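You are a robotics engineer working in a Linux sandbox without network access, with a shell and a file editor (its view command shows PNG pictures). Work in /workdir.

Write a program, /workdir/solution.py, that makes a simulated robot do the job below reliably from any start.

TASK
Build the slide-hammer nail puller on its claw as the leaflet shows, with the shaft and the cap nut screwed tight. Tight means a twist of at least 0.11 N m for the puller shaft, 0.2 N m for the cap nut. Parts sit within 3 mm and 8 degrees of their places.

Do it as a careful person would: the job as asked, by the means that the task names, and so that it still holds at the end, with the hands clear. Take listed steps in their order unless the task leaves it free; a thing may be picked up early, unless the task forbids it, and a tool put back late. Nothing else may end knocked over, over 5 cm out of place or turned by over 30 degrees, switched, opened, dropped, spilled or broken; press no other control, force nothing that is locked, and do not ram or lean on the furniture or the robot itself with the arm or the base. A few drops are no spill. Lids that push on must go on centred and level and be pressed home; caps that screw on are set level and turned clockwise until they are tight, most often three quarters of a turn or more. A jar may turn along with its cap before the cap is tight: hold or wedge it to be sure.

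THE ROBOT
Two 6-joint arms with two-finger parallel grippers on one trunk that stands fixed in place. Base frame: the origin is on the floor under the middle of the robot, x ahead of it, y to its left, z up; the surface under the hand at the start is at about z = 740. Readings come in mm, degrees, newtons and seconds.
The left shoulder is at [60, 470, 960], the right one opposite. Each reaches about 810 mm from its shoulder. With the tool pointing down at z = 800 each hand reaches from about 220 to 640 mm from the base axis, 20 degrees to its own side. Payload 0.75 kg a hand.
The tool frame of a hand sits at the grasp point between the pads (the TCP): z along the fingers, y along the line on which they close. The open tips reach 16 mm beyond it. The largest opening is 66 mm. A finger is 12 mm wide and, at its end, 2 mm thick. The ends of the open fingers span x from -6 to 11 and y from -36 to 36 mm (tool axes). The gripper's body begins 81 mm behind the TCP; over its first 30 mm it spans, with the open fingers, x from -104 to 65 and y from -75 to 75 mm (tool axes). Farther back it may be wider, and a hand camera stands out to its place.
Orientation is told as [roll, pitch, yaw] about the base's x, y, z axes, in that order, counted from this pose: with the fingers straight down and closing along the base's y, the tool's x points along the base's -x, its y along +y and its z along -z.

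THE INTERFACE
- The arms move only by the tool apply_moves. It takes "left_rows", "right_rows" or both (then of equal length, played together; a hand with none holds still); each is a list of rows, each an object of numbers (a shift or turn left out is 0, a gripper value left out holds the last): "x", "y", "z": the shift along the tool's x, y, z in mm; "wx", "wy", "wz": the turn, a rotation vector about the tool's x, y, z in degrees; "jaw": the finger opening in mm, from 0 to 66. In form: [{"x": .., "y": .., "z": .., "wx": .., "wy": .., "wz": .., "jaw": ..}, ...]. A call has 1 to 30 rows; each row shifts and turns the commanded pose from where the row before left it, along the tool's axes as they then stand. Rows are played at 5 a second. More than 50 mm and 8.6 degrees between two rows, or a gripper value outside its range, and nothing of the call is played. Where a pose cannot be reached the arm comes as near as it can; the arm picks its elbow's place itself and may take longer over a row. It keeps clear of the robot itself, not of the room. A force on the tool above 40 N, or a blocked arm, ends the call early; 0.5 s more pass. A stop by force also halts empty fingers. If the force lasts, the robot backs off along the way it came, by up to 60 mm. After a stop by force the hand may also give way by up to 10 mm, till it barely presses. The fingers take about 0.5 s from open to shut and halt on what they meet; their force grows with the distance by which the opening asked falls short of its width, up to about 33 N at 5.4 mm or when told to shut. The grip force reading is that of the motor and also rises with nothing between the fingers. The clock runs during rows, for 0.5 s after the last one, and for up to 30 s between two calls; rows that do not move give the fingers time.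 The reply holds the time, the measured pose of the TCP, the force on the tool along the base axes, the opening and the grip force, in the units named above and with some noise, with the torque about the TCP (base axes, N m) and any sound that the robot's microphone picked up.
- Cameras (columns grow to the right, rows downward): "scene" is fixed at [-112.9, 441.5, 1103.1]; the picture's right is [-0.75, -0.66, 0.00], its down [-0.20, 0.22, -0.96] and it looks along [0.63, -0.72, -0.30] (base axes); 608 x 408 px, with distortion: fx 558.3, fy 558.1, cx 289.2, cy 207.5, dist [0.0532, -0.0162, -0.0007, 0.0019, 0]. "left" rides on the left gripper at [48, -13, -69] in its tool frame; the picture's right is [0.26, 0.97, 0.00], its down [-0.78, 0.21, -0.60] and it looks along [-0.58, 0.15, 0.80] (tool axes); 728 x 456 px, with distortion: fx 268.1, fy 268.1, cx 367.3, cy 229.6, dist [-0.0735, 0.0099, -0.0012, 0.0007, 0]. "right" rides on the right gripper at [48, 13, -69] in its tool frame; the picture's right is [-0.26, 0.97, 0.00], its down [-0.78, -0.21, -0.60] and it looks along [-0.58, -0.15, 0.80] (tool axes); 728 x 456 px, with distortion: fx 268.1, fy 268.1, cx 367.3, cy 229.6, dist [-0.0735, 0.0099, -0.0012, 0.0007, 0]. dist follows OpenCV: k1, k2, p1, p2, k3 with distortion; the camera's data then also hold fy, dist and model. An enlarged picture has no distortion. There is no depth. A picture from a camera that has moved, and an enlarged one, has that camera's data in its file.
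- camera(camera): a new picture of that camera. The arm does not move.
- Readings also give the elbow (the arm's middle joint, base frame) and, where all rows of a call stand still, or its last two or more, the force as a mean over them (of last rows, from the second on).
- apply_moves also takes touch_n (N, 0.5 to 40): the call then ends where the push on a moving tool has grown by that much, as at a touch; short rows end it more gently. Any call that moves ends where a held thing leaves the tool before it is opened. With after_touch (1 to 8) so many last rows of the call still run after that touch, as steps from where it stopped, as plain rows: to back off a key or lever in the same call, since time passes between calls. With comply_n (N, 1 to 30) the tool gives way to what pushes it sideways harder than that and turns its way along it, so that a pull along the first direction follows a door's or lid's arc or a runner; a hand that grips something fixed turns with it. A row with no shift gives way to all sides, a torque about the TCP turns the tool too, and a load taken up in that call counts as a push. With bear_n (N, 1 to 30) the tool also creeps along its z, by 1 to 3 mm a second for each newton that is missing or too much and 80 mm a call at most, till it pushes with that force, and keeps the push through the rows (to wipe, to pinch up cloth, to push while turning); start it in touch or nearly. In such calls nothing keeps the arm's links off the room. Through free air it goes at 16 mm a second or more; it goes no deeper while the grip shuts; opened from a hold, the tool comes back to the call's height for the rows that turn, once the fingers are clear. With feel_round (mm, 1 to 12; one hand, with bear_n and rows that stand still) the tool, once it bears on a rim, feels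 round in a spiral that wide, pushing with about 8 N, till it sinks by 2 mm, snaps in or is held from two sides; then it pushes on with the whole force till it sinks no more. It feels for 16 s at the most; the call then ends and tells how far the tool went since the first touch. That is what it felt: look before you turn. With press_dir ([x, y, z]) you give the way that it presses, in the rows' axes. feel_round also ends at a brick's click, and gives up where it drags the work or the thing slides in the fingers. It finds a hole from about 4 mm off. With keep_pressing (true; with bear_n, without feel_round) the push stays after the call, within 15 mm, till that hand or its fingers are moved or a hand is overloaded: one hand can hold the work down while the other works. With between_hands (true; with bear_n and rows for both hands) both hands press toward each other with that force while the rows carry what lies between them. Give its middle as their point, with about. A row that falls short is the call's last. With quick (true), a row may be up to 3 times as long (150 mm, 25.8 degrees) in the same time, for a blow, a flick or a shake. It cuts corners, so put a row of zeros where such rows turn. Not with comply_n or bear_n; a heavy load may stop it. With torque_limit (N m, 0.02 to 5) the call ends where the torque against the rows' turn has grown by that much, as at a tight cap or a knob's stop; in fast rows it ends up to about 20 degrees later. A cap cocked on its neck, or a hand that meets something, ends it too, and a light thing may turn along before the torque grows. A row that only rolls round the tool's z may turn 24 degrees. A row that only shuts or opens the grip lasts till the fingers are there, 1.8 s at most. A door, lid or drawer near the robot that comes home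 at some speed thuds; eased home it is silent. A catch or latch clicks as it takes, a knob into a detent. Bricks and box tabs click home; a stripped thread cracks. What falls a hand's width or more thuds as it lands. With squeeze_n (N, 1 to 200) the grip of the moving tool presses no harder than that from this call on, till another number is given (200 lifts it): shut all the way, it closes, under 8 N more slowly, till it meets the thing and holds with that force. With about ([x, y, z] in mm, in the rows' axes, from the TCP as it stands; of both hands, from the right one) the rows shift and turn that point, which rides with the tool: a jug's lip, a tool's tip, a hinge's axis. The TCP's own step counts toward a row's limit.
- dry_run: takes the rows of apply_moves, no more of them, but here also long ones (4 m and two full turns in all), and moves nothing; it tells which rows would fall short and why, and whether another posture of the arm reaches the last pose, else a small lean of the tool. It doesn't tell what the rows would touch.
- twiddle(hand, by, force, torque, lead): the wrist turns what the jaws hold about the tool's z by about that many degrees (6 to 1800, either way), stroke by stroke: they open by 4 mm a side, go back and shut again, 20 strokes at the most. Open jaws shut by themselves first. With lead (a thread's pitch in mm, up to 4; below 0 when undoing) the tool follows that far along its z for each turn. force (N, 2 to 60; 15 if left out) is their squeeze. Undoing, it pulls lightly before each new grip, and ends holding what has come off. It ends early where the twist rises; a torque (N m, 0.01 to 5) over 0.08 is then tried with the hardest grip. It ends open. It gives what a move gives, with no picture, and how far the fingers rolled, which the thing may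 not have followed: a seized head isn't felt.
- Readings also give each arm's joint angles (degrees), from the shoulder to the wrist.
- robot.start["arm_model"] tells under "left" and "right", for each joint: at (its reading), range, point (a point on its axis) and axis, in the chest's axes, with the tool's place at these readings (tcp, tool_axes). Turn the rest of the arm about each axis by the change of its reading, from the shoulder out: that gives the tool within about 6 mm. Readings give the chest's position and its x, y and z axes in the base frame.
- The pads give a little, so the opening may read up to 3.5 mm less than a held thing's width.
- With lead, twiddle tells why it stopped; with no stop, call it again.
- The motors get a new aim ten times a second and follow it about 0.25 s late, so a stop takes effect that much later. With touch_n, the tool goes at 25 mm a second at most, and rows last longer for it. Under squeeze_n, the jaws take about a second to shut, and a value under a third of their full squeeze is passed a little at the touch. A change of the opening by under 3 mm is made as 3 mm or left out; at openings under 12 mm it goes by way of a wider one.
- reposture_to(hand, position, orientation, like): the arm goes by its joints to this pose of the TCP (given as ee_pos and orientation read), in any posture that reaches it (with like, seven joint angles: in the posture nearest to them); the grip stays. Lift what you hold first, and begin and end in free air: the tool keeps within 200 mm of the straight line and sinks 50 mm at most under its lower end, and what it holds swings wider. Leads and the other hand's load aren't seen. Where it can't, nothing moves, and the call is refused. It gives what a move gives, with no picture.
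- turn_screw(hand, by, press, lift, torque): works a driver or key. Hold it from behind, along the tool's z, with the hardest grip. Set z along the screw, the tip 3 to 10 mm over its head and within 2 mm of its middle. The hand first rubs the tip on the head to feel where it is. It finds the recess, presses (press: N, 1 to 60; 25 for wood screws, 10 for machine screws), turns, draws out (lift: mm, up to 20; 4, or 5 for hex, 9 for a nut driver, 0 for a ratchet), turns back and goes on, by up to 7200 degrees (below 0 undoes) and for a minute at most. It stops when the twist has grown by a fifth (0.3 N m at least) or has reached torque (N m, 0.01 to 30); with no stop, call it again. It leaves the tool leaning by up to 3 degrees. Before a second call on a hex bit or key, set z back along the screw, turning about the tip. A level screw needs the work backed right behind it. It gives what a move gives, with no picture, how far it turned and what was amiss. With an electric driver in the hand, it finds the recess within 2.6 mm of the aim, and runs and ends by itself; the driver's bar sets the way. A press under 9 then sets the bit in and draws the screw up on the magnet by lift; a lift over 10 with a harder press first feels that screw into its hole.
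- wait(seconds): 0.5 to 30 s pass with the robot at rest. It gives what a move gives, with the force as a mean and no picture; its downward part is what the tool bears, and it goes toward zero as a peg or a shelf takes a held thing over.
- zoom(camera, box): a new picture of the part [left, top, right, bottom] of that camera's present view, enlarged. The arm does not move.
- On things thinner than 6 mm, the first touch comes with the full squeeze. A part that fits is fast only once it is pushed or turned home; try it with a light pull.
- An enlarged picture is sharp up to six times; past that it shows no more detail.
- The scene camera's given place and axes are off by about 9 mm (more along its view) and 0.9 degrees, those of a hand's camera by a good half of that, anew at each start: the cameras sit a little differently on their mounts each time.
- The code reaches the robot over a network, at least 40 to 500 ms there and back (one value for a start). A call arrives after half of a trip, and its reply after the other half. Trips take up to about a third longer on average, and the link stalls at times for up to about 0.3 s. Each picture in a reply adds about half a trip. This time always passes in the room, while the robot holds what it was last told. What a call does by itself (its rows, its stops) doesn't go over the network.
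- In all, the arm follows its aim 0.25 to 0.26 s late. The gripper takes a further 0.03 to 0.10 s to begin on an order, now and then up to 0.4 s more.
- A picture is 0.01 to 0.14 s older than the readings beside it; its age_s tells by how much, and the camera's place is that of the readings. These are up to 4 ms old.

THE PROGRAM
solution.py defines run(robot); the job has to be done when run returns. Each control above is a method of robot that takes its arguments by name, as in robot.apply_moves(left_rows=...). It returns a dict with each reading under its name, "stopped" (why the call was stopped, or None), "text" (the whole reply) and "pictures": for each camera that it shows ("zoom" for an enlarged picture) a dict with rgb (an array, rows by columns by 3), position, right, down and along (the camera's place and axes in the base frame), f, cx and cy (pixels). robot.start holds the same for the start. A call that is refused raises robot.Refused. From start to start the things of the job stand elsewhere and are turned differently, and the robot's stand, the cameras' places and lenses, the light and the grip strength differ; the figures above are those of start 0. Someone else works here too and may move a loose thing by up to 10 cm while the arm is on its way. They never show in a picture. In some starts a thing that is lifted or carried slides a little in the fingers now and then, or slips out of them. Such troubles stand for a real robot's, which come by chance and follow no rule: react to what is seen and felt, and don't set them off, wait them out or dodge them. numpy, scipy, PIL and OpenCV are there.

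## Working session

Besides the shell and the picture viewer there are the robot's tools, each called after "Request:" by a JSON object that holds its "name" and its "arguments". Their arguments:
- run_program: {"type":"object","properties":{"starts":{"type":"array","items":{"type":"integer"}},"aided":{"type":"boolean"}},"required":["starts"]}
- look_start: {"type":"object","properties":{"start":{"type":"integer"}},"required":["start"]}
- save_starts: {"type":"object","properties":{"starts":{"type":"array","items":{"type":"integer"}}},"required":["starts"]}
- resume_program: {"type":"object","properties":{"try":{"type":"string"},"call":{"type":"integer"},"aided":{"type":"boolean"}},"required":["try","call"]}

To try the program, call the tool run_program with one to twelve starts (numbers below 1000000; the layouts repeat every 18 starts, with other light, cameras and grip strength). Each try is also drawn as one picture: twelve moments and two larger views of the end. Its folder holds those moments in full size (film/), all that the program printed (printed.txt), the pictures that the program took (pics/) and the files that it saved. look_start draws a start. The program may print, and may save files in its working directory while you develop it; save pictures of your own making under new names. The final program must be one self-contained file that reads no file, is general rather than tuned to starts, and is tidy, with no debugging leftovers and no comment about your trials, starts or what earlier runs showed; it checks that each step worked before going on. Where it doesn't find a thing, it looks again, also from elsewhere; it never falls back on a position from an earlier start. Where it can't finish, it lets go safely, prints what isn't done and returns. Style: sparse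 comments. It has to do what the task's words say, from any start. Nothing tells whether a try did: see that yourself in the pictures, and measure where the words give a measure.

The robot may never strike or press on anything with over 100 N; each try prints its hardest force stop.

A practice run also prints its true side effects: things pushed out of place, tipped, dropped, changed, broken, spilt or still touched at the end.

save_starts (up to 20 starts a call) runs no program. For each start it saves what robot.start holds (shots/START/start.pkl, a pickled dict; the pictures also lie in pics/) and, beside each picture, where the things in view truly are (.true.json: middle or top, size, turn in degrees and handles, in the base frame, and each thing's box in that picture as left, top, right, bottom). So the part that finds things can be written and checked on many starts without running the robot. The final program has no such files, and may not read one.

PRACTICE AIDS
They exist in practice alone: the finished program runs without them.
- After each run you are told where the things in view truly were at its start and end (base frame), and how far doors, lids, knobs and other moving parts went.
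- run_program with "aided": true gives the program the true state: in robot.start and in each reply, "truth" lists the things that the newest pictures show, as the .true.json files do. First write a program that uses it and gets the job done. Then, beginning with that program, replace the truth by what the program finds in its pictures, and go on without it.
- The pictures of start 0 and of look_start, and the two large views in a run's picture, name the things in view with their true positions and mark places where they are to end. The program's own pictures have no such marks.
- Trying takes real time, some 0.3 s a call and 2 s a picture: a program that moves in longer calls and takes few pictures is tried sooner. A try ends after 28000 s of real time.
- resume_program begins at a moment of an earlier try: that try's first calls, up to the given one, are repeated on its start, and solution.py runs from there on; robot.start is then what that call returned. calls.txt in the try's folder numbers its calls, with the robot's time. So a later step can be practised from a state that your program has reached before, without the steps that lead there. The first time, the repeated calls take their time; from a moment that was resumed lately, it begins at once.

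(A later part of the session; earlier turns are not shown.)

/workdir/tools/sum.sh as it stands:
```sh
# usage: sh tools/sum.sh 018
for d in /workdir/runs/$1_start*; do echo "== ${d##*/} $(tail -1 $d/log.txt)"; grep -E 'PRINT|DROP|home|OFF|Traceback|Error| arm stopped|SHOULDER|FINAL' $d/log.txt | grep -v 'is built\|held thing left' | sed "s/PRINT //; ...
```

Request:
{"name": "run_program", "arguments": {"starts": [21,27,32,34,36,38,42,44,46,48], "aided": true}}

```text
start 21: the program ran to its end; ended at 1978 s after 1267 calls; force stops 0; side effects: none; picture: runs/027_start21/film.png
truly, at the start (base frame, mm): anvil ring middle [348.0, -203.0, 744.0], turned -141.0 degrees; rubber buffer middle [415.0, -226.0, 745.0], turned -145.0 degrees; sliding weight middle [552.0, -125.0, 769.0], turned 16.0 degrees; stop collar middle [295.0, 152.0, 746.0], turned -28.0 degrees; brass ferrule middle [493.0, -229.0, 744.0], turned 82.0 degrees; leather grip middle [466.0, 18.0, 749.0], turned -124.0 degrees; white spacer middle [322.0, -263.0, 744.0], turned 14.0 degrees; leather grip middle [437.0, -290.0, 749.0], turned 112.0 degrees; brass ferrule middle [491.0, -281.0, 744.0], turned 82.0 degrees; puller shaft middle [286.0, -111.0, 760.0], turned 180.0 degrees; cap nut middle [284.0, 42.0, 750.0], turned 44.0 degrees; tote end middle [410.0, -427.0, 827.0], turned -90.0 degrees; tote end middle [410.0, -469.0, 827.0], turned -90.0 degrees; puller claw middle [450.0, -81.0, 765.0], turned -90.0 degrees; cross divider middle [410.0, -511.0, 770.0], turned -90.0 degrees; cross divider middle [410.0, -553.0, 770.0], turned -90.0 degrees
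truly, at the end (base frame, mm): anvil ring middle [450.0, -98.0, 796.0], turned 165.0 degrees; rubber buffer middle [449.0, -98.0, 806.0], turned -135.0 degrees; sliding weight middle [450.0, -98.0, 840.0], turned 52.0 degrees; stop collar middle [450.0, -98.0, 921.0], turned -71.0 degrees; brass ferrule middle [450.0, -98.0, 986.0], turned -44.0 degrees; leather grip middle [450.0, -98.0, 945.0], turned -93.0 degrees; white spacer middle [450.0, -98.0, 959.0], turned 171.0 degrees; leather grip middle [450.0, -98.0, 972.0], turned -92.0 degrees; brass ferrule middle [450.0, -98.0, 931.0], turned -33.0 degrees; puller shaft middle [450.0, -98.0, 886.0], turned 27.0 degrees; cap nut middle [450.0, -98.0, 1001.0], turned -40.0 degrees; tote end middle [410.0, -469.0, 827.0], turned -90.0 degrees; tote end middle [410.0, -427.0, 827.0], turned -90.0 degrees; cross divider middle [410.0, -511.0, 770.0], turned -90.0 degrees; cross divider middle [410.0, -553.0, 770.0], turned -90.0 degrees; blue card box middle [419.0, 430.0, 741.0], turned -90.0 degrees
truly, parts that move: blue card box inner wall turns from 90 (shut) to 0 (open) degrees: 0 at the start, 0 to 0 on the way, 0 at the end; blue card box wall top turns from 90 (shut) to 0 (open) degrees: -0 at the start, -0 to -0 on the way, -0 at the end; blue card box right front ear turns from 90 (shut) to 0 (open) degrees: -0 at the start, -0 to -0 on the way, -0 at the end; blue card box front wall turns from 90 (shut) to 0 (open) degrees: -0 at the start, -0 to -0 on the way, -0 at the end; blue card box right back ear turns from 90 (shut) to 0 (open) degrees: 0 at the start, 0 to 0 on the way, 0 at the end; blue card box right side turns from 90 (shut) to 0 (open) degrees: 0 at the start, 0 to 0 on the way, 0 at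 the end; blue card box right lid wing turns from 90 (shut) to 0 (open) degrees: 0 at the start, 0 to 0 on the way, 0 at the end; blue card box back wall turns from 90 (shut) to 0 (open) degrees: -0 at the start, -0 to -0 on the way, -0 at the end

start 27: the program ran to its end; ended at 1587 s after 992 calls; force stops 0; side effects: none; picture: runs/027_start27/film.png
truly, at the start (base frame, mm): anvil ring middle [272.0, -298.0, 744.0], turned 4.0 degrees; rubber buffer middle [233.0, -211.0, 745.0], turned -72.0 degrees; sliding weight middle [462.0, -326.0, 769.0], turned -56.0 degrees; stop collar middle [535.0, -5.0, 746.0], turned -31.0 degrees; brass ferrule middle [351.0, -111.0, 744.0], turned -18.0 degrees; leather grip middle [587.0, -88.0, 749.0], turned 39.0 degrees; white spacer middle [458.0, -27.0, 744.0], turned -66.0 degrees; leather grip middle [593.0, -229.0, 749.0], turned -42.0 degrees; brass ferrule middle [504.0, -254.0, 744.0], turned -104.0 degrees; puller shaft middle [286.0, -161.0, 760.0], turned 180.0 degrees; cap nut middle [359.0, 16.0, 750.0], turned -179.0 degrees; wax middle [315.0, 175.0, 749.0], turned -78.0 degrees; pins middle [405.0, 175.0, 749.0], turned -95.0 degrees; tote end middle [410.0, -477.0, 827.0], turned -90.0 degrees; puller claw middle [450.0, -131.0, 765.0], turned -90.0 degrees; brads middle [495.0, 170.0, 749.0], turned -81.0 degrees
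truly, at the end (base frame, mm): anvil ring middle [450.0, -150.0, 796.0], turned -174.0 degrees; rubber buffer middle [450.0, -150.0, 806.0], turned -179.0 degrees; sliding weight middle [451.0, -150.0, 840.0], turned -116.0 degrees; stop collar middle [450.0, -150.0, 921.0], turned -24.0 degrees; brass ferrule middle [450.0, -150.0, 986.0], turned 13.0 degrees; leather grip middle [450.0, -150.0, 972.0], turned 6.0 degrees; white spacer middle [450.0, -150.0, 959.0], turned -51.0 degrees; leather grip middle [450.0, -150.0, 945.0], turned -5.0 degrees; brass ferrule middle [450.0, -150.0, 931.0], turned 136.0 degrees; puller shaft middle [450.0, -150.0, 886.0], turned 28.0 degrees; cap nut middle [450.0, -150.0, 1001.0], turned -101.0 degrees; tote end middle [410.0, -477.0, 827.0], turned -90.0 degrees; tote end middle [410.0, -519.0, 827.0], turned -90.0 degrees; cross divider middle [410.0, -561.0, 770.0], turned -90.0 degrees; cross divider middle [410.0, -603.0, 770.0], turned -90.0 degrees; handle rod middle [559.0, -560.0, 762.0], turned 0.0 degrees
truly, parts that move: blue card box left front ear turns from 90 (shut) to 0 (open) degrees: -0 at the start, -0 to -0 on the way, -0 at the end; blue card box inner wall turns from 90 (shut) to 0 (open) degrees: 0 at the start, 0 to 0 on the way, 0 at the end; blue card box wall top turns from 90 (shut) to 0 (open) degrees: -0 at the start, -0 to -0 on the way, -0 at the end; blue card box front wall turns from 90 (shut) to 0 (open) degrees: -0 at the start, -0 to -0 on the way, -0 at the end; blue card box right front ear turns from 90 (shut) to 0 (open) degrees: -0 at the start, -0 to -0 on the way, -0 at the end; blue card box right back ear turns from 90 (shut) to 0 (open) degrees: 0 at the start, 0 to 0 on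 the way, 0 at the end; blue card box back wall turns from 90 (shut) to 0 (open) degrees: -0 at the start, -0 to -0 on the way, -0 at the end; blue card box right side turns from 90 (shut) to 0 (open) degrees: 0 at the start, 0 to 0 on the way, 0 at the end

start 32: the program ran to its end; ended at 1484 s after 1021 calls; force stops 0; side effects: none; picture: runs/027_start32/film.png
truly, at the start (base frame, mm): anvil ring middle [368.0, -116.0, 744.0], turned 124.0 degrees; rubber buffer middle [481.0, -288.0, 745.0], turned 170.0 degrees; sliding weight middle [566.0, -203.0, 769.0], turned -69.0 degrees; stop collar middle [279.0, 44.0, 746.0], turned -3.0 degrees; brass ferrule middle [560.0, -4.0, 744.0], turned -117.0 degrees; leather grip middle [436.0, 77.0, 749.0], turned -51.0 degrees; white spacer middle [573.0, -279.0, 744.0], turned 159.0 degrees; leather grip middle [364.0, -222.0, 749.0], turned -178.0 degrees; brass ferrule middle [384.0, 101.0, 744.0], turned -90.0 degrees; puller shaft middle [286.0, -110.0, 760.0], turned -180.0 degrees; cap nut middle [405.0, 15.0, 750.0], turned 41.0 degrees; wax middle [315.0, 225.0, 749.0], turned -78.0 degrees; pins middle [405.0, 225.0, 749.0], turned -95.0 degrees; brads middle [495.0, 220.0, 749.0], turned -81.0 degrees; puller claw middle [450.0, -81.0, 765.0], turned -90.0 degrees; blue card box right front ear middle [324.0, 320.0, 741.0], turned to -0.0 degrees (shut 90.0, open 0.0)
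truly, at the end (base frame, mm): anvil ring middle [450.0, -100.0, 796.0], turned -174.0 degrees; rubber buffer middle [450.0, -100.0, 806.0], turned 143.0 degrees; sliding weight middle [450.0, -100.0, 840.0], turned -102.0 degrees; stop collar middle [450.0, -100.0, 921.0], turned -69.0 degrees; brass ferrule middle [450.0, -100.0, 986.0], turned -131.0 degrees; leather grip middle [450.0, -100.0, 945.0], turned -69.0 degrees; white spacer middle [450.0, -100.0, 959.0], turned -163.0 degrees; leather grip middle [450.0, -100.0, 972.0], turned 13.0 degrees; brass ferrule middle [450.0, -100.0, 931.0], turned -74.0 degrees; puller shaft middle [450.0, -100.0, 886.0], turned -3.0 degrees; cap nut middle [450.0, -100.0, 1001.0], turned -3.0 degrees; tote end middle [410.0, -469.0, 827.0], turned -90.0 degrees; tote end middle [410.0, -427.0, 827.0], turned -90.0 degrees; cross divider middle [410.0, -511.0, 770.0], turned -90.0 degrees; blue card box inner wall middle [272.0, 430.0, 741.0], turned to 0.0 degrees (shut 90.0, open 0.0); blue card box wall top middle [298.0, 430.0, 741.0], turned to -0.0 degrees (shut 90.0, open 0.0)
truly, parts that move: blue card box right front ear turns from 90 (shut) to 0 (open) degrees: -0 at the start, -0 to -0 on the way, -0 at the end; blue card box inner wall turns from 90 (shut) to 0 (open) degrees: 0 at the start, 0 to 0 on the way, 0 at the end; blue card box wall top turns from 90 (shut) to 0 (open) degrees: -0 at the start, -0 to -0 on the way, -0 at the end; blue card box front wall turns from 90 (shut) to 0 (open) degrees: -0 at the start, -0 to -0 on the way, -0 at the end; blue card box left front ear turns from 90 (shut) to 0 (open) degrees: -0 at the start, -0 to -0 on the way, -0 at the end; blue card box right back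 ear turns from 90 (shut) to 0 (open) degrees: 0 at the start, 0 to 0 on the way, 0 at the end; blue card box right side turns from 90 (shut) to 0 (open) degrees: 0 at the start, 0 to 0 on the way, 0 at the end; blue card box right lid wing turns from 90 (shut) to 0 (open) degrees: 0 at the start, 0 to 0 on the way, 0 at the end

start 34: the program ran to its end; ended at 2828 s after 1771 calls; force stops 0; side effects: none; picture: runs/027_start34/film.png
truly, at the start (base frame, mm): anvil ring middle [485.0, 81.0, 744.0], turned 117.0 degrees; rubber buffer middle [499.0, 171.0, 745.0], turned 44.0 degrees; sliding weight middle [393.0, -115.0, 769.0], turned -41.0 degrees; stop collar middle [557.0, 184.0, 746.0], turned -13.0 degrees; brass ferrule middle [570.0, -142.0, 744.0], turned 27.0 degrees; leather grip middle [306.0, 174.0, 749.0], turned 8.0 degrees; white spacer middle [377.0, -250.0, 744.0], turned -141.0 degrees; leather grip middle [584.0, 72.0, 749.0], turned 116.0 degrees; brass ferrule middle [467.0, -149.0, 744.0], turned -18.0 degrees; puller shaft middle [336.0, -60.0, 760.0], turned -180.0 degrees; cap nut middle [415.0, 78.0, 750.0], turned -160.0 degrees; tote end middle [460.0, -377.0, 827.0], turned -90.0 degrees; tote end middle [460.0, -419.0, 827.0], turned -90.0 degrees; blue card box left front ear middle [374.0, 591.0, 741.0], turned to -0.0 degrees (shut 90.0, open 0.0); blue card box left side middle [469.0, 591.0, 741.0], turned to 0.0 degrees (shut 90.0, open 0.0); wedges middle [545.0, 690.0, 749.0], turned -98.0 degrees
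truly, at the end (base frame, mm): anvil ring middle [500.0, -50.0, 796.0], turned -166.0 degrees; rubber buffer middle [499.0, -49.0, 806.0], turned -65.0 degrees; sliding weight middle [499.0, -49.0, 840.0], turned -157.0 degrees; stop collar middle [499.0, -49.0, 921.0], turned -28.0 degrees; brass ferrule middle [499.0, -49.0, 931.0], turned -24.0 degrees; leather grip middle [500.0, -49.0, 972.0], turned -19.0 degrees; white spacer middle [500.0, -49.0, 959.0], turned 53.0 degrees; leather grip middle [500.0, -49.0, 945.0], turned 153.0 degrees; brass ferrule middle [500.0, -49.0, 986.0], turned -125.0 degrees; puller shaft middle [500.0, -49.0, 886.0], turned 45.0 degrees; cap nut middle [500.0, -49.0, 1001.0], turned 177.0 degrees; tote end middle [460.0, -419.0, 827.0], turned -90.0 degrees; tote end middle [460.0, -377.0, 827.0], turned -90.0 degrees; cross divider middle [460.0, -461.0, 770.0], turned -90.0 degrees; cross divider middle [460.0, -503.0, 770.0], turned -90.0 degrees; blue card box middle [469.0, 480.0, 741.0], turned -90.0 degrees
truly, parts that move: blue card box left front ear turns from 90 (shut) to 0 (open) degrees: -0 at the start, -0 to -0 on the way, -0 at the end; blue card box left side turns from 90 (shut) to 0 (open) degrees: 0 at the start, 0 to 0 on the way, 0 at the end; blue card box inner wall turns from 90 (shut) to 0 (open) degrees: 0 at the start, 0 to 0 on the way, 0 at the end; blue card box wall top turns from 90 (shut) to 0 (open) degrees: -0 at the start, -0 to -0 on the way, -0 at the end; blue card box front wall turns from 90 (shut) to 0 (open) degrees: -0 at the start, -0 to -0 on the way, -0 at the end; blue card box right front ear turns from 90 (shut) to 0 (open) degrees: -0 at the start, -0 to -0 on the way, -0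 at the end; blue card box right side turns from 90 (shut) to 0 (open) degrees: 0 at the start, 0 to 0 on the way, 0 at the end; blue card box right back ear turns from 90 (shut) to 0 (open) degrees: 0 at the start, 0 to 0 on the way, 0 at the end

start 36: the program ran to its end; ended at 1689 s after 1014 calls; force stops 0; side effects: none; picture: runs/027_start36/film.png
truly, at the start (base frame, mm): anvil ring middle [377.0, -218.0, 744.0], turned -48.0 degrees; rubber buffer middle [576.0, -166.0, 745.0], turned 172.0 degrees; sliding weight middle [591.0, -274.0, 769.0], turned -4.0 degrees; stop collar middle [591.0, -56.0, 746.0], turned -120.0 degrees; brass ferrule middle [364.0, -285.0, 744.0], turned -63.0 degrees; leather grip middle [341.0, 50.0, 749.0], turned -34.0 degrees; white spacer middle [429.0, -294.0, 744.0], turned 81.0 degrees; leather grip middle [487.0, -355.0, 749.0], turned -12.0 degrees; brass ferrule middle [489.0, -289.0, 744.0], turned 21.0 degrees; puller shaft middle [286.0, -161.0, 760.0], turned 180.0 degrees; cap nut middle [343.0, -17.0, 750.0], turned 81.0 degrees; tote end middle [410.0, -477.0, 827.0], turned -90.0 degrees; tote end middle [410.0, -519.0, 827.0], turned -90.0 degrees; cross divider middle [410.0, -561.0, 770.0], turned -90.0 degrees; cross divider middle [410.0, -603.0, 770.0], turned -90.0 degrees; wax middle [315.0, 175.0, 749.0], turned -78.0 degrees
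truly, at the end (base frame, mm): anvil ring middle [450.0, -150.0, 796.0], turned -120.0 degrees; rubber buffer middle [450.0, -150.0, 806.0], turned 136.0 degrees; sliding weight middle [450.0, -149.0, 840.0], turned -81.0 degrees; stop collar middle [450.0, -150.0, 921.0], turned -139.0 degrees; brass ferrule middle [450.0, -150.0, 986.0], turned 133.0 degrees; leather grip middle [450.0, -150.0, 972.0], turned -85.0 degrees; white spacer middle [450.0, -150.0, 959.0], turned -68.0 degrees; leather grip middle [450.0, -150.0, 945.0], turned 22.0 degrees; brass ferrule middle [450.0, -150.0, 931.0], turned -165.0 degrees; puller shaft middle [450.0, -150.0, 886.0], turned 24.0 degrees; cap nut middle [450.0, -150.0, 1001.0], turned 121.0 degrees; tote end middle [410.0, -477.0, 827.0], turned -90.0 degrees; tote end middle [410.0, -519.0, 827.0], turned -90.0 degrees; blue card box left front ear middle [324.0, 491.0, 741.0], turned to -0.0 degrees (shut 90.0, open 0.0); cross divider middle [410.0, -561.0, 770.0], turned -90.0 degrees; blue card box inner wall middle [272.0, 380.0, 741.0], turned to 0.0 degrees (shut 90.0, open 0.0)
truly, parts that move: blue card box left front ear turns from 90 (shut) to 0 (open) degrees: -0 at the start, -0 to -0 on the way, -0 at the end; blue card box inner wall turns from 90 (shut) to 0 (open) degrees: 0 at the start, 0 to 0 on the way, 0 at the end; blue card box wall top turns from 90 (shut) to 0 (open) degrees: -0 at the start, -0 to -0 on the way, -0 at the end; blue card box front wall turns from 90 (shut) to 0 (open) degrees: -0 at the start, -0 to -0 on the way, -0 at the end; blue card box right front ear turns from 90 (shut) to 0 (open) degrees: -0 at the start, -0 to -0 on the way, -0 at the end; blue card box right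 back ear turns from 90 (shut) to 0 (open) degrees: 0 at the start, 0 to 0 on the way, 0 at the end; blue card box back wall turns from 90 (shut) to 0 (open) degrees: -0 at the start, -0 to -0 on the way, -0 at the end; blue card box right side turns from 90 (shut) to 0 (open) degrees: 0 at the start, 0 to 0 on the way, 0 at the end

start 38: the program ran to its end; ended at 1481 s after 1017 calls; force stops 0; side effects: none; picture: runs/027_start38/film.png
truly, at the start (base frame, mm): anvil ring middle [595.0, -302.0, 744.0], turned 131.0 degrees; rubber buffer middle [534.0, -66.0, 745.0], turned 124.0 degrees; sliding weight middle [430.0, -274.0, 769.0], turned -27.0 degrees; stop collar middle [346.0, -9.0, 746.0], turned 52.0 degrees; brass ferrule middle [491.0, 76.0, 744.0], turned -45.0 degrees; leather grip middle [287.0, 61.0, 749.0], turned -130.0 degrees; white spacer middle [463.0, -40.0, 744.0], turned 89.0 degrees; leather grip middle [447.0, -344.0, 749.0], turned 138.0 degrees; brass ferrule middle [348.0, -178.0, 744.0], turned 115.0 degrees; puller shaft middle [286.0, -161.0, 760.0], turned 180.0 degrees; cap nut middle [425.0, 14.0, 750.0], turned -114.0 degrees; tote end middle [410.0, -477.0, 827.0], turned -90.0 degrees; wax middle [315.0, 175.0, 749.0], turned -78.0 degrees; pins middle [405.0, 175.0, 749.0], turned -95.0 degrees; tote end middle [410.0, -519.0, 827.0], turned -90.0 degrees; puller claw middle [450.0, -131.0, 765.0], turned -90.0 degrees
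truly, at the end (base frame, mm): anvil ring middle [450.0, -150.0, 796.0], turned 83.0 degrees; rubber buffer middle [450.0, -149.0, 806.0], turned 4.0 degrees; sliding weight middle [450.0, -150.0, 840.0], turned 147.0 degrees; stop collar middle [450.0, -150.0, 921.0], turned -33.0 degrees; brass ferrule middle [450.0, -150.0, 931.0], turned -75.0 degrees; leather grip middle [450.0, -150.0, 972.0], turned 172.0 degrees; white spacer middle [450.0, -150.0, 959.0], turned 142.0 degrees; puller shaft middle [450.0, -150.0, 886.0], turned 20.0 degrees; cap nut middle [450.0, -150.0, 1001.0], turned 165.0 degrees; tote end middle [410.0, -477.0, 827.0], turned -90.0 degrees; tote end middle [410.0, -519.0, 827.0], turned -90.0 degrees; blue card box left front ear middle [324.0, 491.0, 741.0], turned to -0.0 degrees (shut 90.0, open 0.0); cross divider middle [410.0, -561.0, 770.0], turned -90.0 degrees; blue card box inner wall middle [272.0, 380.0, 741.0], turned to 0.0 degrees (shut 90.0, open 0.0); blue card box wall top middle [299.0, 380.0, 741.0], turned to -0.0 degrees (shut 90.0, open 0.0); blue card box front wall middle [326.0, 380.0, 741.0], turned to -0.0 degrees (shut 90.0, open 0.0)
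truly, parts that move: blue card box left front ear turns from 90 (shut) to 0 (open) degrees: -0 at the start, -0 to -0 on the way, -0 at the end; blue card box inner wall turns from 90 (shut) to 0 (open) degrees: 0 at the start, 0 to 0 on the way, 0 at the end; blue card box wall top turns from 90 (shut) to 0 (open) degrees: -0 at the start, -0 to -0 on the way, -0 at the end; blue card box front wall turns from 90 (shut) to 0 (open) degrees: -0 at the start, -0 to -0 on the way, -0 at the end; blue card box right front ear turns from 90 (shut) to 0 (open) degrees: -0 at the start, -0 to -0 on the way, -0 at the end; blue card box right back ear turns from 90 (shut) to 0 (open) degrees: 0 at the start, 0 to 0 on the way, 0 at the end; blue card box back wall turns from 90 (shut) to 0 (open) degrees: -0 at the start, -0 to -0 on the way, -0 at the end; blue card box right side turns from 90 (shut) to 0 (open) degrees: 0 at the start, 0 to 0 on the way, 0 at the end

start 42: the program ran to its end; ended at 1726 s after 1061 calls; force stops 0; side effects: none; picture: runs/027_start42/film.png
truly, at the start (base frame, mm): anvil ring middle [340.0, -77.0, 744.0], turned 148.0 degrees; rubber buffer middle [449.0, 67.0, 745.0], turned 78.0 degrees; sliding weight middle [585.0, -219.0, 769.0], turned -50.0 degrees; stop collar middle [521.0, 35.0, 746.0], turned -62.0 degrees; brass ferrule middle [567.0, -113.0, 744.0], turned -124.0 degrees; leather grip middle [397.0, 13.0, 749.0], turned 21.0 degrees; white spacer middle [518.0, 110.0, 744.0], turned 170.0 degrees; leather grip middle [385.0, -219.0, 749.0], turned 173.0 degrees; brass ferrule middle [491.0, -287.0, 744.0], turned 125.0 degrees; puller shaft middle [286.0, -111.0, 760.0], turned 180.0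 degrees; cap nut middle [344.0, 59.0, 750.0], turned -139.0 degrees; puller claw middle [450.0, -81.0, 765.0], turned -90.0 degrees; wax middle [315.0, 225.0, 749.0], turned -78.0 degrees; pins middle [405.0, 225.0, 749.0], turned -95.0 degrees; tote end middle [410.0, -427.0, 827.0], turned -90.0 degrees; brads middle [495.0, 220.0, 749.0], turned -81.0 degrees
truly, at the end (base frame, mm): anvil ring middle [450.0, -99.0, 796.0], turned 28.0 degrees; rubber buffer middle [450.0, -100.0, 806.0], turned 127.0 degrees; sliding weight middle [450.0, -99.0, 840.0], turned -30.0 degrees; stop collar middle [450.0, -100.0, 921.0], turned -25.0 degrees; brass ferrule middle [450.0, -100.0, 986.0], turned -158.0 degrees; leather grip middle [450.0, -100.0, 945.0], turned 77.0 degrees; white spacer middle [450.0, -100.0, 959.0], turned 88.0 degrees; leather grip middle [450.0, -100.0, 972.0], turned 47.0 degrees; brass ferrule middle [450.0, -100.0, 931.0], turned -60.0 degrees; puller shaft middle [450.0, -100.0, 886.0], turned -6.0 degrees; cap nut middle [450.0, -100.0, 1001.0], turned 171.0 degrees; tote end middle [410.0, -469.0, 827.0], turned -90.0 degrees; tote end middle [410.0, -427.0, 827.0], turned -90.0 degrees; cross divider middle [410.0, -511.0, 770.0], turned -90.0 degrees; blue card box inner wall middle [272.0, 430.0, 741.0], turned to 0.0 degrees (shut 90.0, open 0.0); blue card box wall top middle [299.0, 430.0, 741.0], turned to -0.0 degrees (shut 90.0, open 0.0)
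truly, parts that move: blue card box inner wall turns from 90 (shut) to 0 (open) degrees: 0 at the start, 0 to 0 on the way, 0 at the end; blue card box wall top turns from 90 (shut) to 0 (open) degrees: -0 at the start, -0 to -0 on the way, -0 at the end; blue card box right front ear turns from 90 (shut) to 0 (open) degrees: -0 at the start, -0 to -0 on the way, -0 at the end; blue card box front wall turns from 90 (shut) to 0 (open) degrees: -0 at the start, -0 to -0 on the way, -0 at the end; blue card box right back ear turns from 90 (shut) to 0 (open) degrees: 0 at the start, 0 to 0 on the way, 0 at the end; blue card box right side turns from 90 (shut) to 0 (open) degrees: 0 at the start, 0 to 0 on the way, 0 at the end; blue card box right lid wing turns from 90 (shut) to 0 (open) degrees: 0 at the start, 0 to 0 on the way, 0 at the end; blue card box back wall turns from 90 (shut) to 0 (open) degrees: -0 at the start, -0 to -0 on the way, -0 at the end

start 44: the program ran to its end; ended at 1578 s after 1015 calls; force stops 0; side effects: none; picture: runs/027_start44/film.png
truly, at the start (base frame, mm): anvil ring middle [552.0, -237.0, 744.0], turned 180.0 degrees; rubber buffer middle [513.0, -46.0, 745.0], turned 42.0 degrees; sliding weight middle [423.0, -306.0, 769.0], turned -34.0 degrees; stop collar middle [436.0, -243.0, 746.0], turned -5.0 degrees; brass ferrule middle [410.0, -115.0, 744.0], turned -29.0 degrees; leather grip middle [383.0, -189.0, 749.0], turned 70.0 degrees; white spacer middle [499.0, -241.0, 744.0], turned 11.0 degrees; leather grip middle [535.0, -298.0, 749.0], turned -50.0 degrees; brass ferrule middle [317.0, 41.0, 744.0], turned 140.0 degrees; puller shaft middle [336.0, -161.0, 760.0], turned 180.0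 degrees; cap nut middle [510.0, 76.0, 750.0], turned -152.0 degrees; wax middle [365.0, 175.0, 749.0], turned -78.0 degrees; pins middle [455.0, 175.0, 749.0], turned -95.0 degrees; tote end middle [460.0, -477.0, 827.0], turned -90.0 degrees; puller claw middle [500.0, -131.0, 765.0], turned -90.0 degrees; brads middle [545.0, 170.0, 749.0], turned -81.0 degrees
truly, at the end (base frame, mm): anvil ring middle [500.0, -150.0, 796.0], turned -156.0 degrees; rubber buffer middle [500.0, -150.0, 806.0], turned 58.0 degrees; sliding weight middle [500.0, -150.0, 840.0], turned 133.0 degrees; stop collar middle [500.0, -150.0, 921.0], turned -62.0 degrees; brass ferrule middle [500.0, -150.0, 986.0], turned 13.0 degrees; leather grip middle [500.0, -150.0, 945.0], turned -9.0 degrees; white spacer middle [500.0, -150.0, 959.0], turned -85.0 degrees; leather grip middle [500.0, -150.0, 972.0], turned -131.0 degrees; brass ferrule middle [500.0, -150.0, 931.0], turned 83.0 degrees; puller shaft middle [500.0, -150.0, 886.0], turned 30.0 degrees; cap nut middle [500.0, -150.0, 1001.0], turned 156.0 degrees; tote end middle [460.0, -477.0, 827.0], turned -90.0 degrees; tote end middle [460.0, -519.0, 827.0], turned -90.0 degrees; blue card box left front ear middle [374.0, 491.0, 741.0], turned to -0.0 degrees (shut 90.0, open 0.0); blue card box inner wall middle [322.0, 380.0, 741.0], turned to 0.0 degrees (shut 90.0, open 0.0); blue card box wall top middle [349.0, 380.0, 741.0], turned to -0.0 degrees (shut 90.0, open 0.0)
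truly, parts that move: blue card box left front ear turns from 90 (shut) to 0 (open) degrees: -0 at the start, -0 to -0 on the way, -0 at the end; blue card box inner wall turns from 90 (shut) to 0 (open) degrees: 0 at the start, 0 to 0 on the way, 0 at the end; blue card box wall top turns from 90 (shut) to 0 (open) degrees: -0 at the start, -0 to -0 on the way, -0 at the end; blue card box front wall turns from 90 (shut) to 0 (open) degrees: -0 at the start, -0 to -0 on the way, -0 at the end; blue card box right front ear turns from 90 (shut) to 0 (open) degrees: -0 at the start, -0 to -0 on the way, -0 at the end; blue card box right side turns from 90 (shut) to 0 (open) degrees: 0 at the start, 0 to 0 on the way, 0 at the end; blue card box right back ear turns from 90 (shut) to 0 (open) degrees: 0 at the start, 0 to 0 on the way, 0 at the end; blue card box back wall turns from 90 (shut) to 0 (open) degrees: -0 at the start, -0 to -0 on the way, -0 at the end

start 46: the program ran to its end; ended at 1819 s after 819 calls; force stops 0; side effects: none; picture: runs/027_start46/film.png
truly, at the start (base frame, mm): anvil ring middle [253.0, 85.0, 744.0], turned 91.0 degrees; rubber buffer middle [496.0, 57.0, 745.0], turned 42.0 degrees; sliding weight middle [354.0, -168.0, 769.0], turned 87.0 degrees; stop collar middle [574.0, 215.0, 746.0], turned 104.0 degrees; brass ferrule middle [451.0, -230.0, 744.0], turned -27.0 degrees; leather grip middle [370.0, 134.0, 749.0], turned 151.0 degrees; white spacer middle [537.0, -189.0, 744.0], turned 172.0 degrees; leather grip middle [548.0, -26.0, 749.0], turned -158.0 degrees; brass ferrule middle [546.0, -89.0, 744.0], turned -22.0 degrees; puller shaft middle [286.0, -110.0, 760.0], turned -180.0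 degrees; cap nut middle [354.0, -32.0, 750.0], turned -155.0 degrees; puller claw middle [450.0, -81.0, 765.0], turned -90.0 degrees; wax middle [315.0, 225.0, 749.0], turned -78.0 degrees; pins middle [405.0, 225.0, 749.0], turned -95.0 degrees; brads middle [495.0, 220.0, 749.0], turned -81.0 degrees; tote end middle [410.0, -427.0, 827.0], turned -90.0 degrees
truly, at the end (base frame, mm): anvil ring middle [290.0, 65.0, 744.0], turned 105.0 degrees; rubber buffer middle [496.0, 57.0, 745.0], turned 42.0 degrees; sliding weight middle [354.0, -168.0, 769.0], turned 87.0 degrees; stop collar middle [410.0, 39.0, 746.0], turned 79.0 degrees; brass ferrule middle [451.0, -230.0, 744.0], turned -27.0 degrees; leather grip middle [370.0, 134.0, 749.0], turned 151.0 degrees; white spacer middle [537.0, -189.0, 744.0], turned 172.0 degrees; leather grip middle [548.0, -26.0, 749.0], turned -158.0 degrees; brass ferrule middle [282.0, -315.0, 744.0], turned 153.0 degrees; puller shaft middle [450.0, -98.0, 886.0], turned 25.0 degrees; cap nut middle [354.0, -32.0, 750.0], turned -155.0 degrees; tote end middle [410.0, -469.0, 827.0], turned -90.0 degrees; tote end middle [410.0, -427.0, 827.0], turned -90.0 degrees; cross divider middle [410.0, -511.0, 770.0], turned -90.0 degrees; blue card box inner wall middle [272.0, 430.0, 741.0], turned to 0.0 degrees (shut 90.0, open 0.0); blue card box wall top middle [298.0, 430.0, 741.0], turned to -0.0 degrees (shut 90.0, open 0.0)
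truly, parts that move: blue card box inner wall turns from 90 (shut) to 0 (open) degrees: 0 at the start, 0 to 0 on the way, 0 at the end; blue card box wall top turns from 90 (shut) to 0 (open) degrees: -0 at the start, -0 to -0 on the way, -0 at the end; blue card box front wall turns from 90 (shut) to 0 (open) degrees: -0 at the start, -0 to -0 on the way, -0 at the end; blue card box left front ear turns from 90 (shut) to 0 (open) degrees: -0 at the start, -0 to -0 on the way, -0 at the end; blue card box right front ear turns from 90 (shut) to 0 (open) degrees: -0 at the start, -0 to -0 on the way, -0 at the end; blue card box right back ear turns from 90 (shut) to 0 (open) degrees: 0 at the start, 0 to 0 on the way, 0 at the end; blue card box right side turns from 90 (shut) to 0 (open) degrees: 0 at the start, 0 to 0 on the way, 0 at the end; blue card box right lid wing turns from 90 (shut) to 0 (open) degrees: 0 at the start, 0 to 0 on the way, 0 at the end

start 48: the program ran to its end; ended at 1469 s after 1024 calls; force stops 0; side effects: none; picture: runs/027_start48/film.png
truly, at the start (base frame, mm): anvil ring middle [338.0, -244.0, 744.0], turned -132.0 degrees; rubber buffer middle [411.0, -273.0, 745.0], turned -140.0 degrees; sliding weight middle [487.0, -209.0, 769.0], turned -140.0 degrees; stop collar middle [364.0, -133.0, 746.0], turned 147.0 degrees; brass ferrule middle [426.0, 123.0, 744.0], turned -85.0 degrees; leather grip middle [288.0, 144.0, 749.0], turned -138.0 degrees; white spacer middle [572.0, -95.0, 744.0], turned 69.0 degrees; leather grip middle [467.0, 48.0, 749.0], turned -116.0 degrees; brass ferrule middle [590.0, -208.0, 744.0], turned -2.0 degrees; puller shaft middle [286.0, -111.0, 760.0],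 turned 180.0 degrees; cap nut middle [507.0, -294.0, 750.0], turned 126.0 degrees; tote end middle [410.0, -427.0, 827.0], turned -90.0 degrees; tote end middle [410.0, -469.0, 827.0], turned -90.0 degrees; cross divider middle [410.0, -511.0, 770.0], turned -90.0 degrees; cross divider middle [410.0, -553.0, 770.0], turned -90.0 degrees; handle rod middle [559.0, -510.0, 762.0], turned 0.0 degrees
truly, at the end (base frame, mm): anvil ring middle [449.0, -99.0, 796.0], turned -134.0 degrees; rubber buffer middle [449.0, -99.0, 806.0], turned -134.0 degrees; sliding weight middle [450.0, -99.0, 840.0], turned 132.0 degrees; stop collar middle [450.0, -99.0, 921.0], turned -150.0 degrees; brass ferrule middle [450.0, -99.0, 931.0], turned -91.0 degrees; leather grip middle [450.0, -99.0, 972.0], turned -171.0 degrees; white spacer middle [450.0, -99.0, 959.0], turned 45.0 degrees; leather grip middle [450.0, -99.0, 945.0], turned -108.0 degrees; brass ferrule middle [450.0, -99.0, 986.0], turned -5.0 degrees; puller shaft middle [450.0, -99.0, 886.0], turned 45.0 degrees; cap nut middle [450.0, -99.0, 1001.0], turned -143.0 degrees; tote end middle [410.0, -469.0, 827.0], turned -90.0 degrees; tote end middle [410.0, -427.0, 827.0], turned -90.0 degrees; cross divider middle [410.0, -511.0, 770.0], turned -90.0 degrees; blue card box inner wall middle [272.0, 430.0, 741.0], turned to 0.0 degrees (shut 90.0, open 0.0); blue card box wall top middle [299.0, 430.0, 741.0], turned to -0.0 degrees (shut 90.0, open 0.0)
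truly, parts that move: blue card box inner wall turns from 90 (shut) to 0 (open) degrees: 0 at the start, 0 to 0 on the way, 0 at the end; blue card box wall top turns from 90 (shut) to 0 (open) degrees: -0 at the start, -0 to -0 on the way, -0 at the end; blue card box right front ear turns from 90 (shut) to 0 (open) degrees: -0 at the start, -0 to -0 on the way, -0 at the end; blue card box front wall turns from 90 (shut) to 0 (open) degrees: -0 at the start, -0 to -0 on the way, -0 at the end; blue card box right back ear turns from 90 (shut) to 0 (open) degrees: 0 at the start, 0 to 0 on the way, 0 at the end; blue card box right side turns from 90 (shut) to 0 (open) degrees: 0 at the start, 0 to 0 on the way, 0 at the end; blue card box right lid wing turns from 90 (shut) to 0 (open) degrees: 0 at the start, 0 to 0 on the way, 0 at the end; blue card box back wall turns from 90 (shut) to 0 (open) degrees: -0 at the start, -0 to -0 on the way, -0 at the end
```

```bash
cd /workdir; sh tools/sum.sh 027 110 22 | grep -v FINAL; grep FINAL runs/027_start38/log.txt | cut -c1-420
```

```text
== 027_start21 1977 END
0 DROP plan [0 10]
172 DROP puller shaft [287.4 -84.6 772.2]
175 puller shaft slipped out of the fingers.
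369 puller shaft does not go on.
1269 DROP cap nut [362.5 10. 946.1]
1273 cap nut slipped out of the fingers.
1886 cap nut does not get tight.
1972 home [-0. -1.1 -0. ]
== 027_start27 1586 END
0 DROP plan [3 10]
630 DROP sliding weight [ 461. -333.2 813.1]
634 sliding weight slipped out of the fingers.
1073 cap nut is no longer where it was.
1138 DROP cap nut [421.1 -58.4 984.3]
1141 cap nut slipped out of the fingers.
1582 home [-0. -1.6 -0. ]
== 027_start32 1483 END
0 DROP plan [0 10]
161 DROP puller shaft [285.3 -87.4 794.9]
164 puller shaft slipped out of the fingers.
999 DROP cap nut [ 392.1 -27.6 1000.4]
1003 cap nut slipped out of the fingers.
1479 home [ 0. -0.6 -0. ]
== 027_start34 2827 END
0 DROP plan [3 4]
544 rubber buffer is no longer where it was.
703 DROP sliding weight [ 401.7 -121.8 796.6]
707 sliding weight slipped out of the fingers.
904 DROP stop collar [558.5 93.4 862.5]
908 stop collar slipped out of the fingers.
1905 cap nut does not get tight.
2722 cap nut does not get tight.
2822 home [-0. -0.1 -0. ]
== 027_start36 1688 END
0 DROP plan [3 6]
157 stop collar is no longer where it was.
696 DROP sliding weight [ 585.8 -277.2 780. ]
700 sliding weight slipped out of the fingers.
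959 DROP leather grip [ 501.6 -265.4 913.6]
963 leather grip slipped out of the fingers.
1684 home [ 0. -1.4 -0. ]
== 027_start38 1480 END
0 DROP plan [0 10]
167 DROP puller shaft [ 287. -136.5 771.1]
171 puller shaft slipped out of the fingers.
1038 DROP cap nut [415.4 -5.2 985.7]
1042 cap nut slipped out of the fingers.
1476 home [-0. -0.4 -0. ]
== 027_start42 1725 END
0 DROP plan [0 4]
133 anvil ring slipped out of the fingers.
232 DROP puller shaft [290.8 -92.8 788.3]
236 puller shaft slipped out of the fingers.
904 DROP stop collar [518.8 -45.2 969.2]
907 stop collar slipped out of the fingers.
1191 leather grip is no longer where it was.
1721 home [ 0. -0.8 -0. ]
== 027_start44 1577 END
0 DROP plan [0 6]
167 DROP puller shaft [ 331.1 -136.3 772.6]
170 puller shaft slipped out of the fingers.
926 DROP leather grip [ 411.3 -214.9 890.5]
930 leather grip slipped out of the fingers.
1573 home [-0. -0.2 -0. ]
== 027_start46 1817 END
0 DROP plan [3 4]
444 puller shaft is not down in its place.
701 anvil ring slipped out of the fingers.
1217 right arm stopped right hand out of reach approached as far as the arm can [ 195.2 -477.5 921.2]
1217 OFF right [-15.6 9.5 -0.7 7.1 -11.8 -18.9] [ 47.9 -64.9 161.6 -32.4 81.2 85.1] [right hand out of reach a
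1218 right arm stopped right hand out of reach approached as far as the arm can [ 194.8 -477.5 921. ]
1218 OFF right [-15.5 9.5 -0.7 7.1 -11.7 -18.8] [ 47.9 -64.9 161.6 -32.4 81.2 85.1] [right hand out of reach a
1219 right arm stopped right hand out of reach approached as far as the arm can [ 194.7 -477.6 920.9]
1219 OFF right [-15.5 9.5 -0.6 7.1 -11.7 -18.9] [ 47.9 -64.9 161.6 -32.4 81.2 85.1] [right hand out of reach a
1221 right arm stopped right hand out of reach approached as far as the arm can [ 194.6 -477.7 920.7]
1221 OFF right [-15.5 9.5 -0.6 7.1 -11.6 -18.8] [ 47.9 -64.9 161.6 -32.4 81.2 85.1] [right hand out of reach a
1588 left arm stopped left hand out of reach approached as far as the arm can [177.5 429.7 908.1]
1588 OFF left [ 1.4 -0.8 0.6 0.4 -0.3 1.4] [ -46.5 -15.5 144.6 16.4 76.7 -157.6] [right_joint angles "left joi
1807 Stopped: the anvil ring is nowhere to be seen. Not done: anvil ring rubber buffer sliding weight stop col
== 027_start48 1469 END
0 DROP plan [0 10]
123 DROP puller shaft [287.9 -87.7 780.2]
127 puller shaft slipped out of the fingers.
917 DROP cap nut [ 523.5 -222.5 905.9]
921 cap nut slipped out of the fingers.
1005 cap nut is no longer where it was.
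1430 home [-0. -2.8 -0. ]
1464 home [-0. -1. -0.]
1480 FINAL [('anvi', 450, -150, 796, 0), ('rubb', 450, -149, 806, 0), ('slid', 450, -150, 840, 0), ('pull', 450, -150, 886, 0), ('stop', 450, -150, 921, 0), ('bras', 450, -150, 931, 0), ('leat', 450, -150, 945, 0), ('whit', 450, -150, 959, 0), ('leat', 450, -150, 972, 0), ('cap ', 450, -150, 1001, 0)] claw [[450.0, -131.0, 765.0]]
```

```bash
cd /workdir; ls; ls p tools; wc -l p/*; cat tools/b.sh; cat tools/sum.sh
```

```text
__pycache__
p
p_v1
pics
runs
shots
solution.py
src
start0
tools
p:
1kin.py
2view.py
3arm.py
4cal.py
5fit.py
6bench.py
7room.py
8job.py
dev.py

tools:
al.py
b.sh
ba.py
drop.py
fitk.py
last.sh
lay.py
mk.sh
mock.py
mock2.py
mont.py
off.py
rect.py
sh.py
sub.py
sum.sh
  104 p/1kin.py
   49 p/2view.py
  239 p/3arm.py
  122 p/4cal.py
   79 p/5fit.py
  240 p/6bench.py
  236 p/7room.py
  689 p/8job.py
   68 p/dev.py
 1826 total
cat p/[0-9]*.py p/dev.py "$@" > solution.py; python -m pyflakes solution.py 2>/dev/null | grep -v unused; python -m py_compile solution.py; date +%T
# usage: sh tools/sum.sh 018
for d in /workdir/runs/$1_start*; do echo "== ${d##*/} $(tail -1 $d/log.txt)"; grep -E 'PRINT|DROP|home|OFF|Traceback|Error| arm stopped|SHOULDER|FINAL' $d/log.txt | grep -v 'is built\|held thing left' | sed "s/PRINT //; s/Trying again: the //; s/  */ /g; s/[(',]//g" | cut -c1-${2:-260} | head -${3:-12}; done
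```

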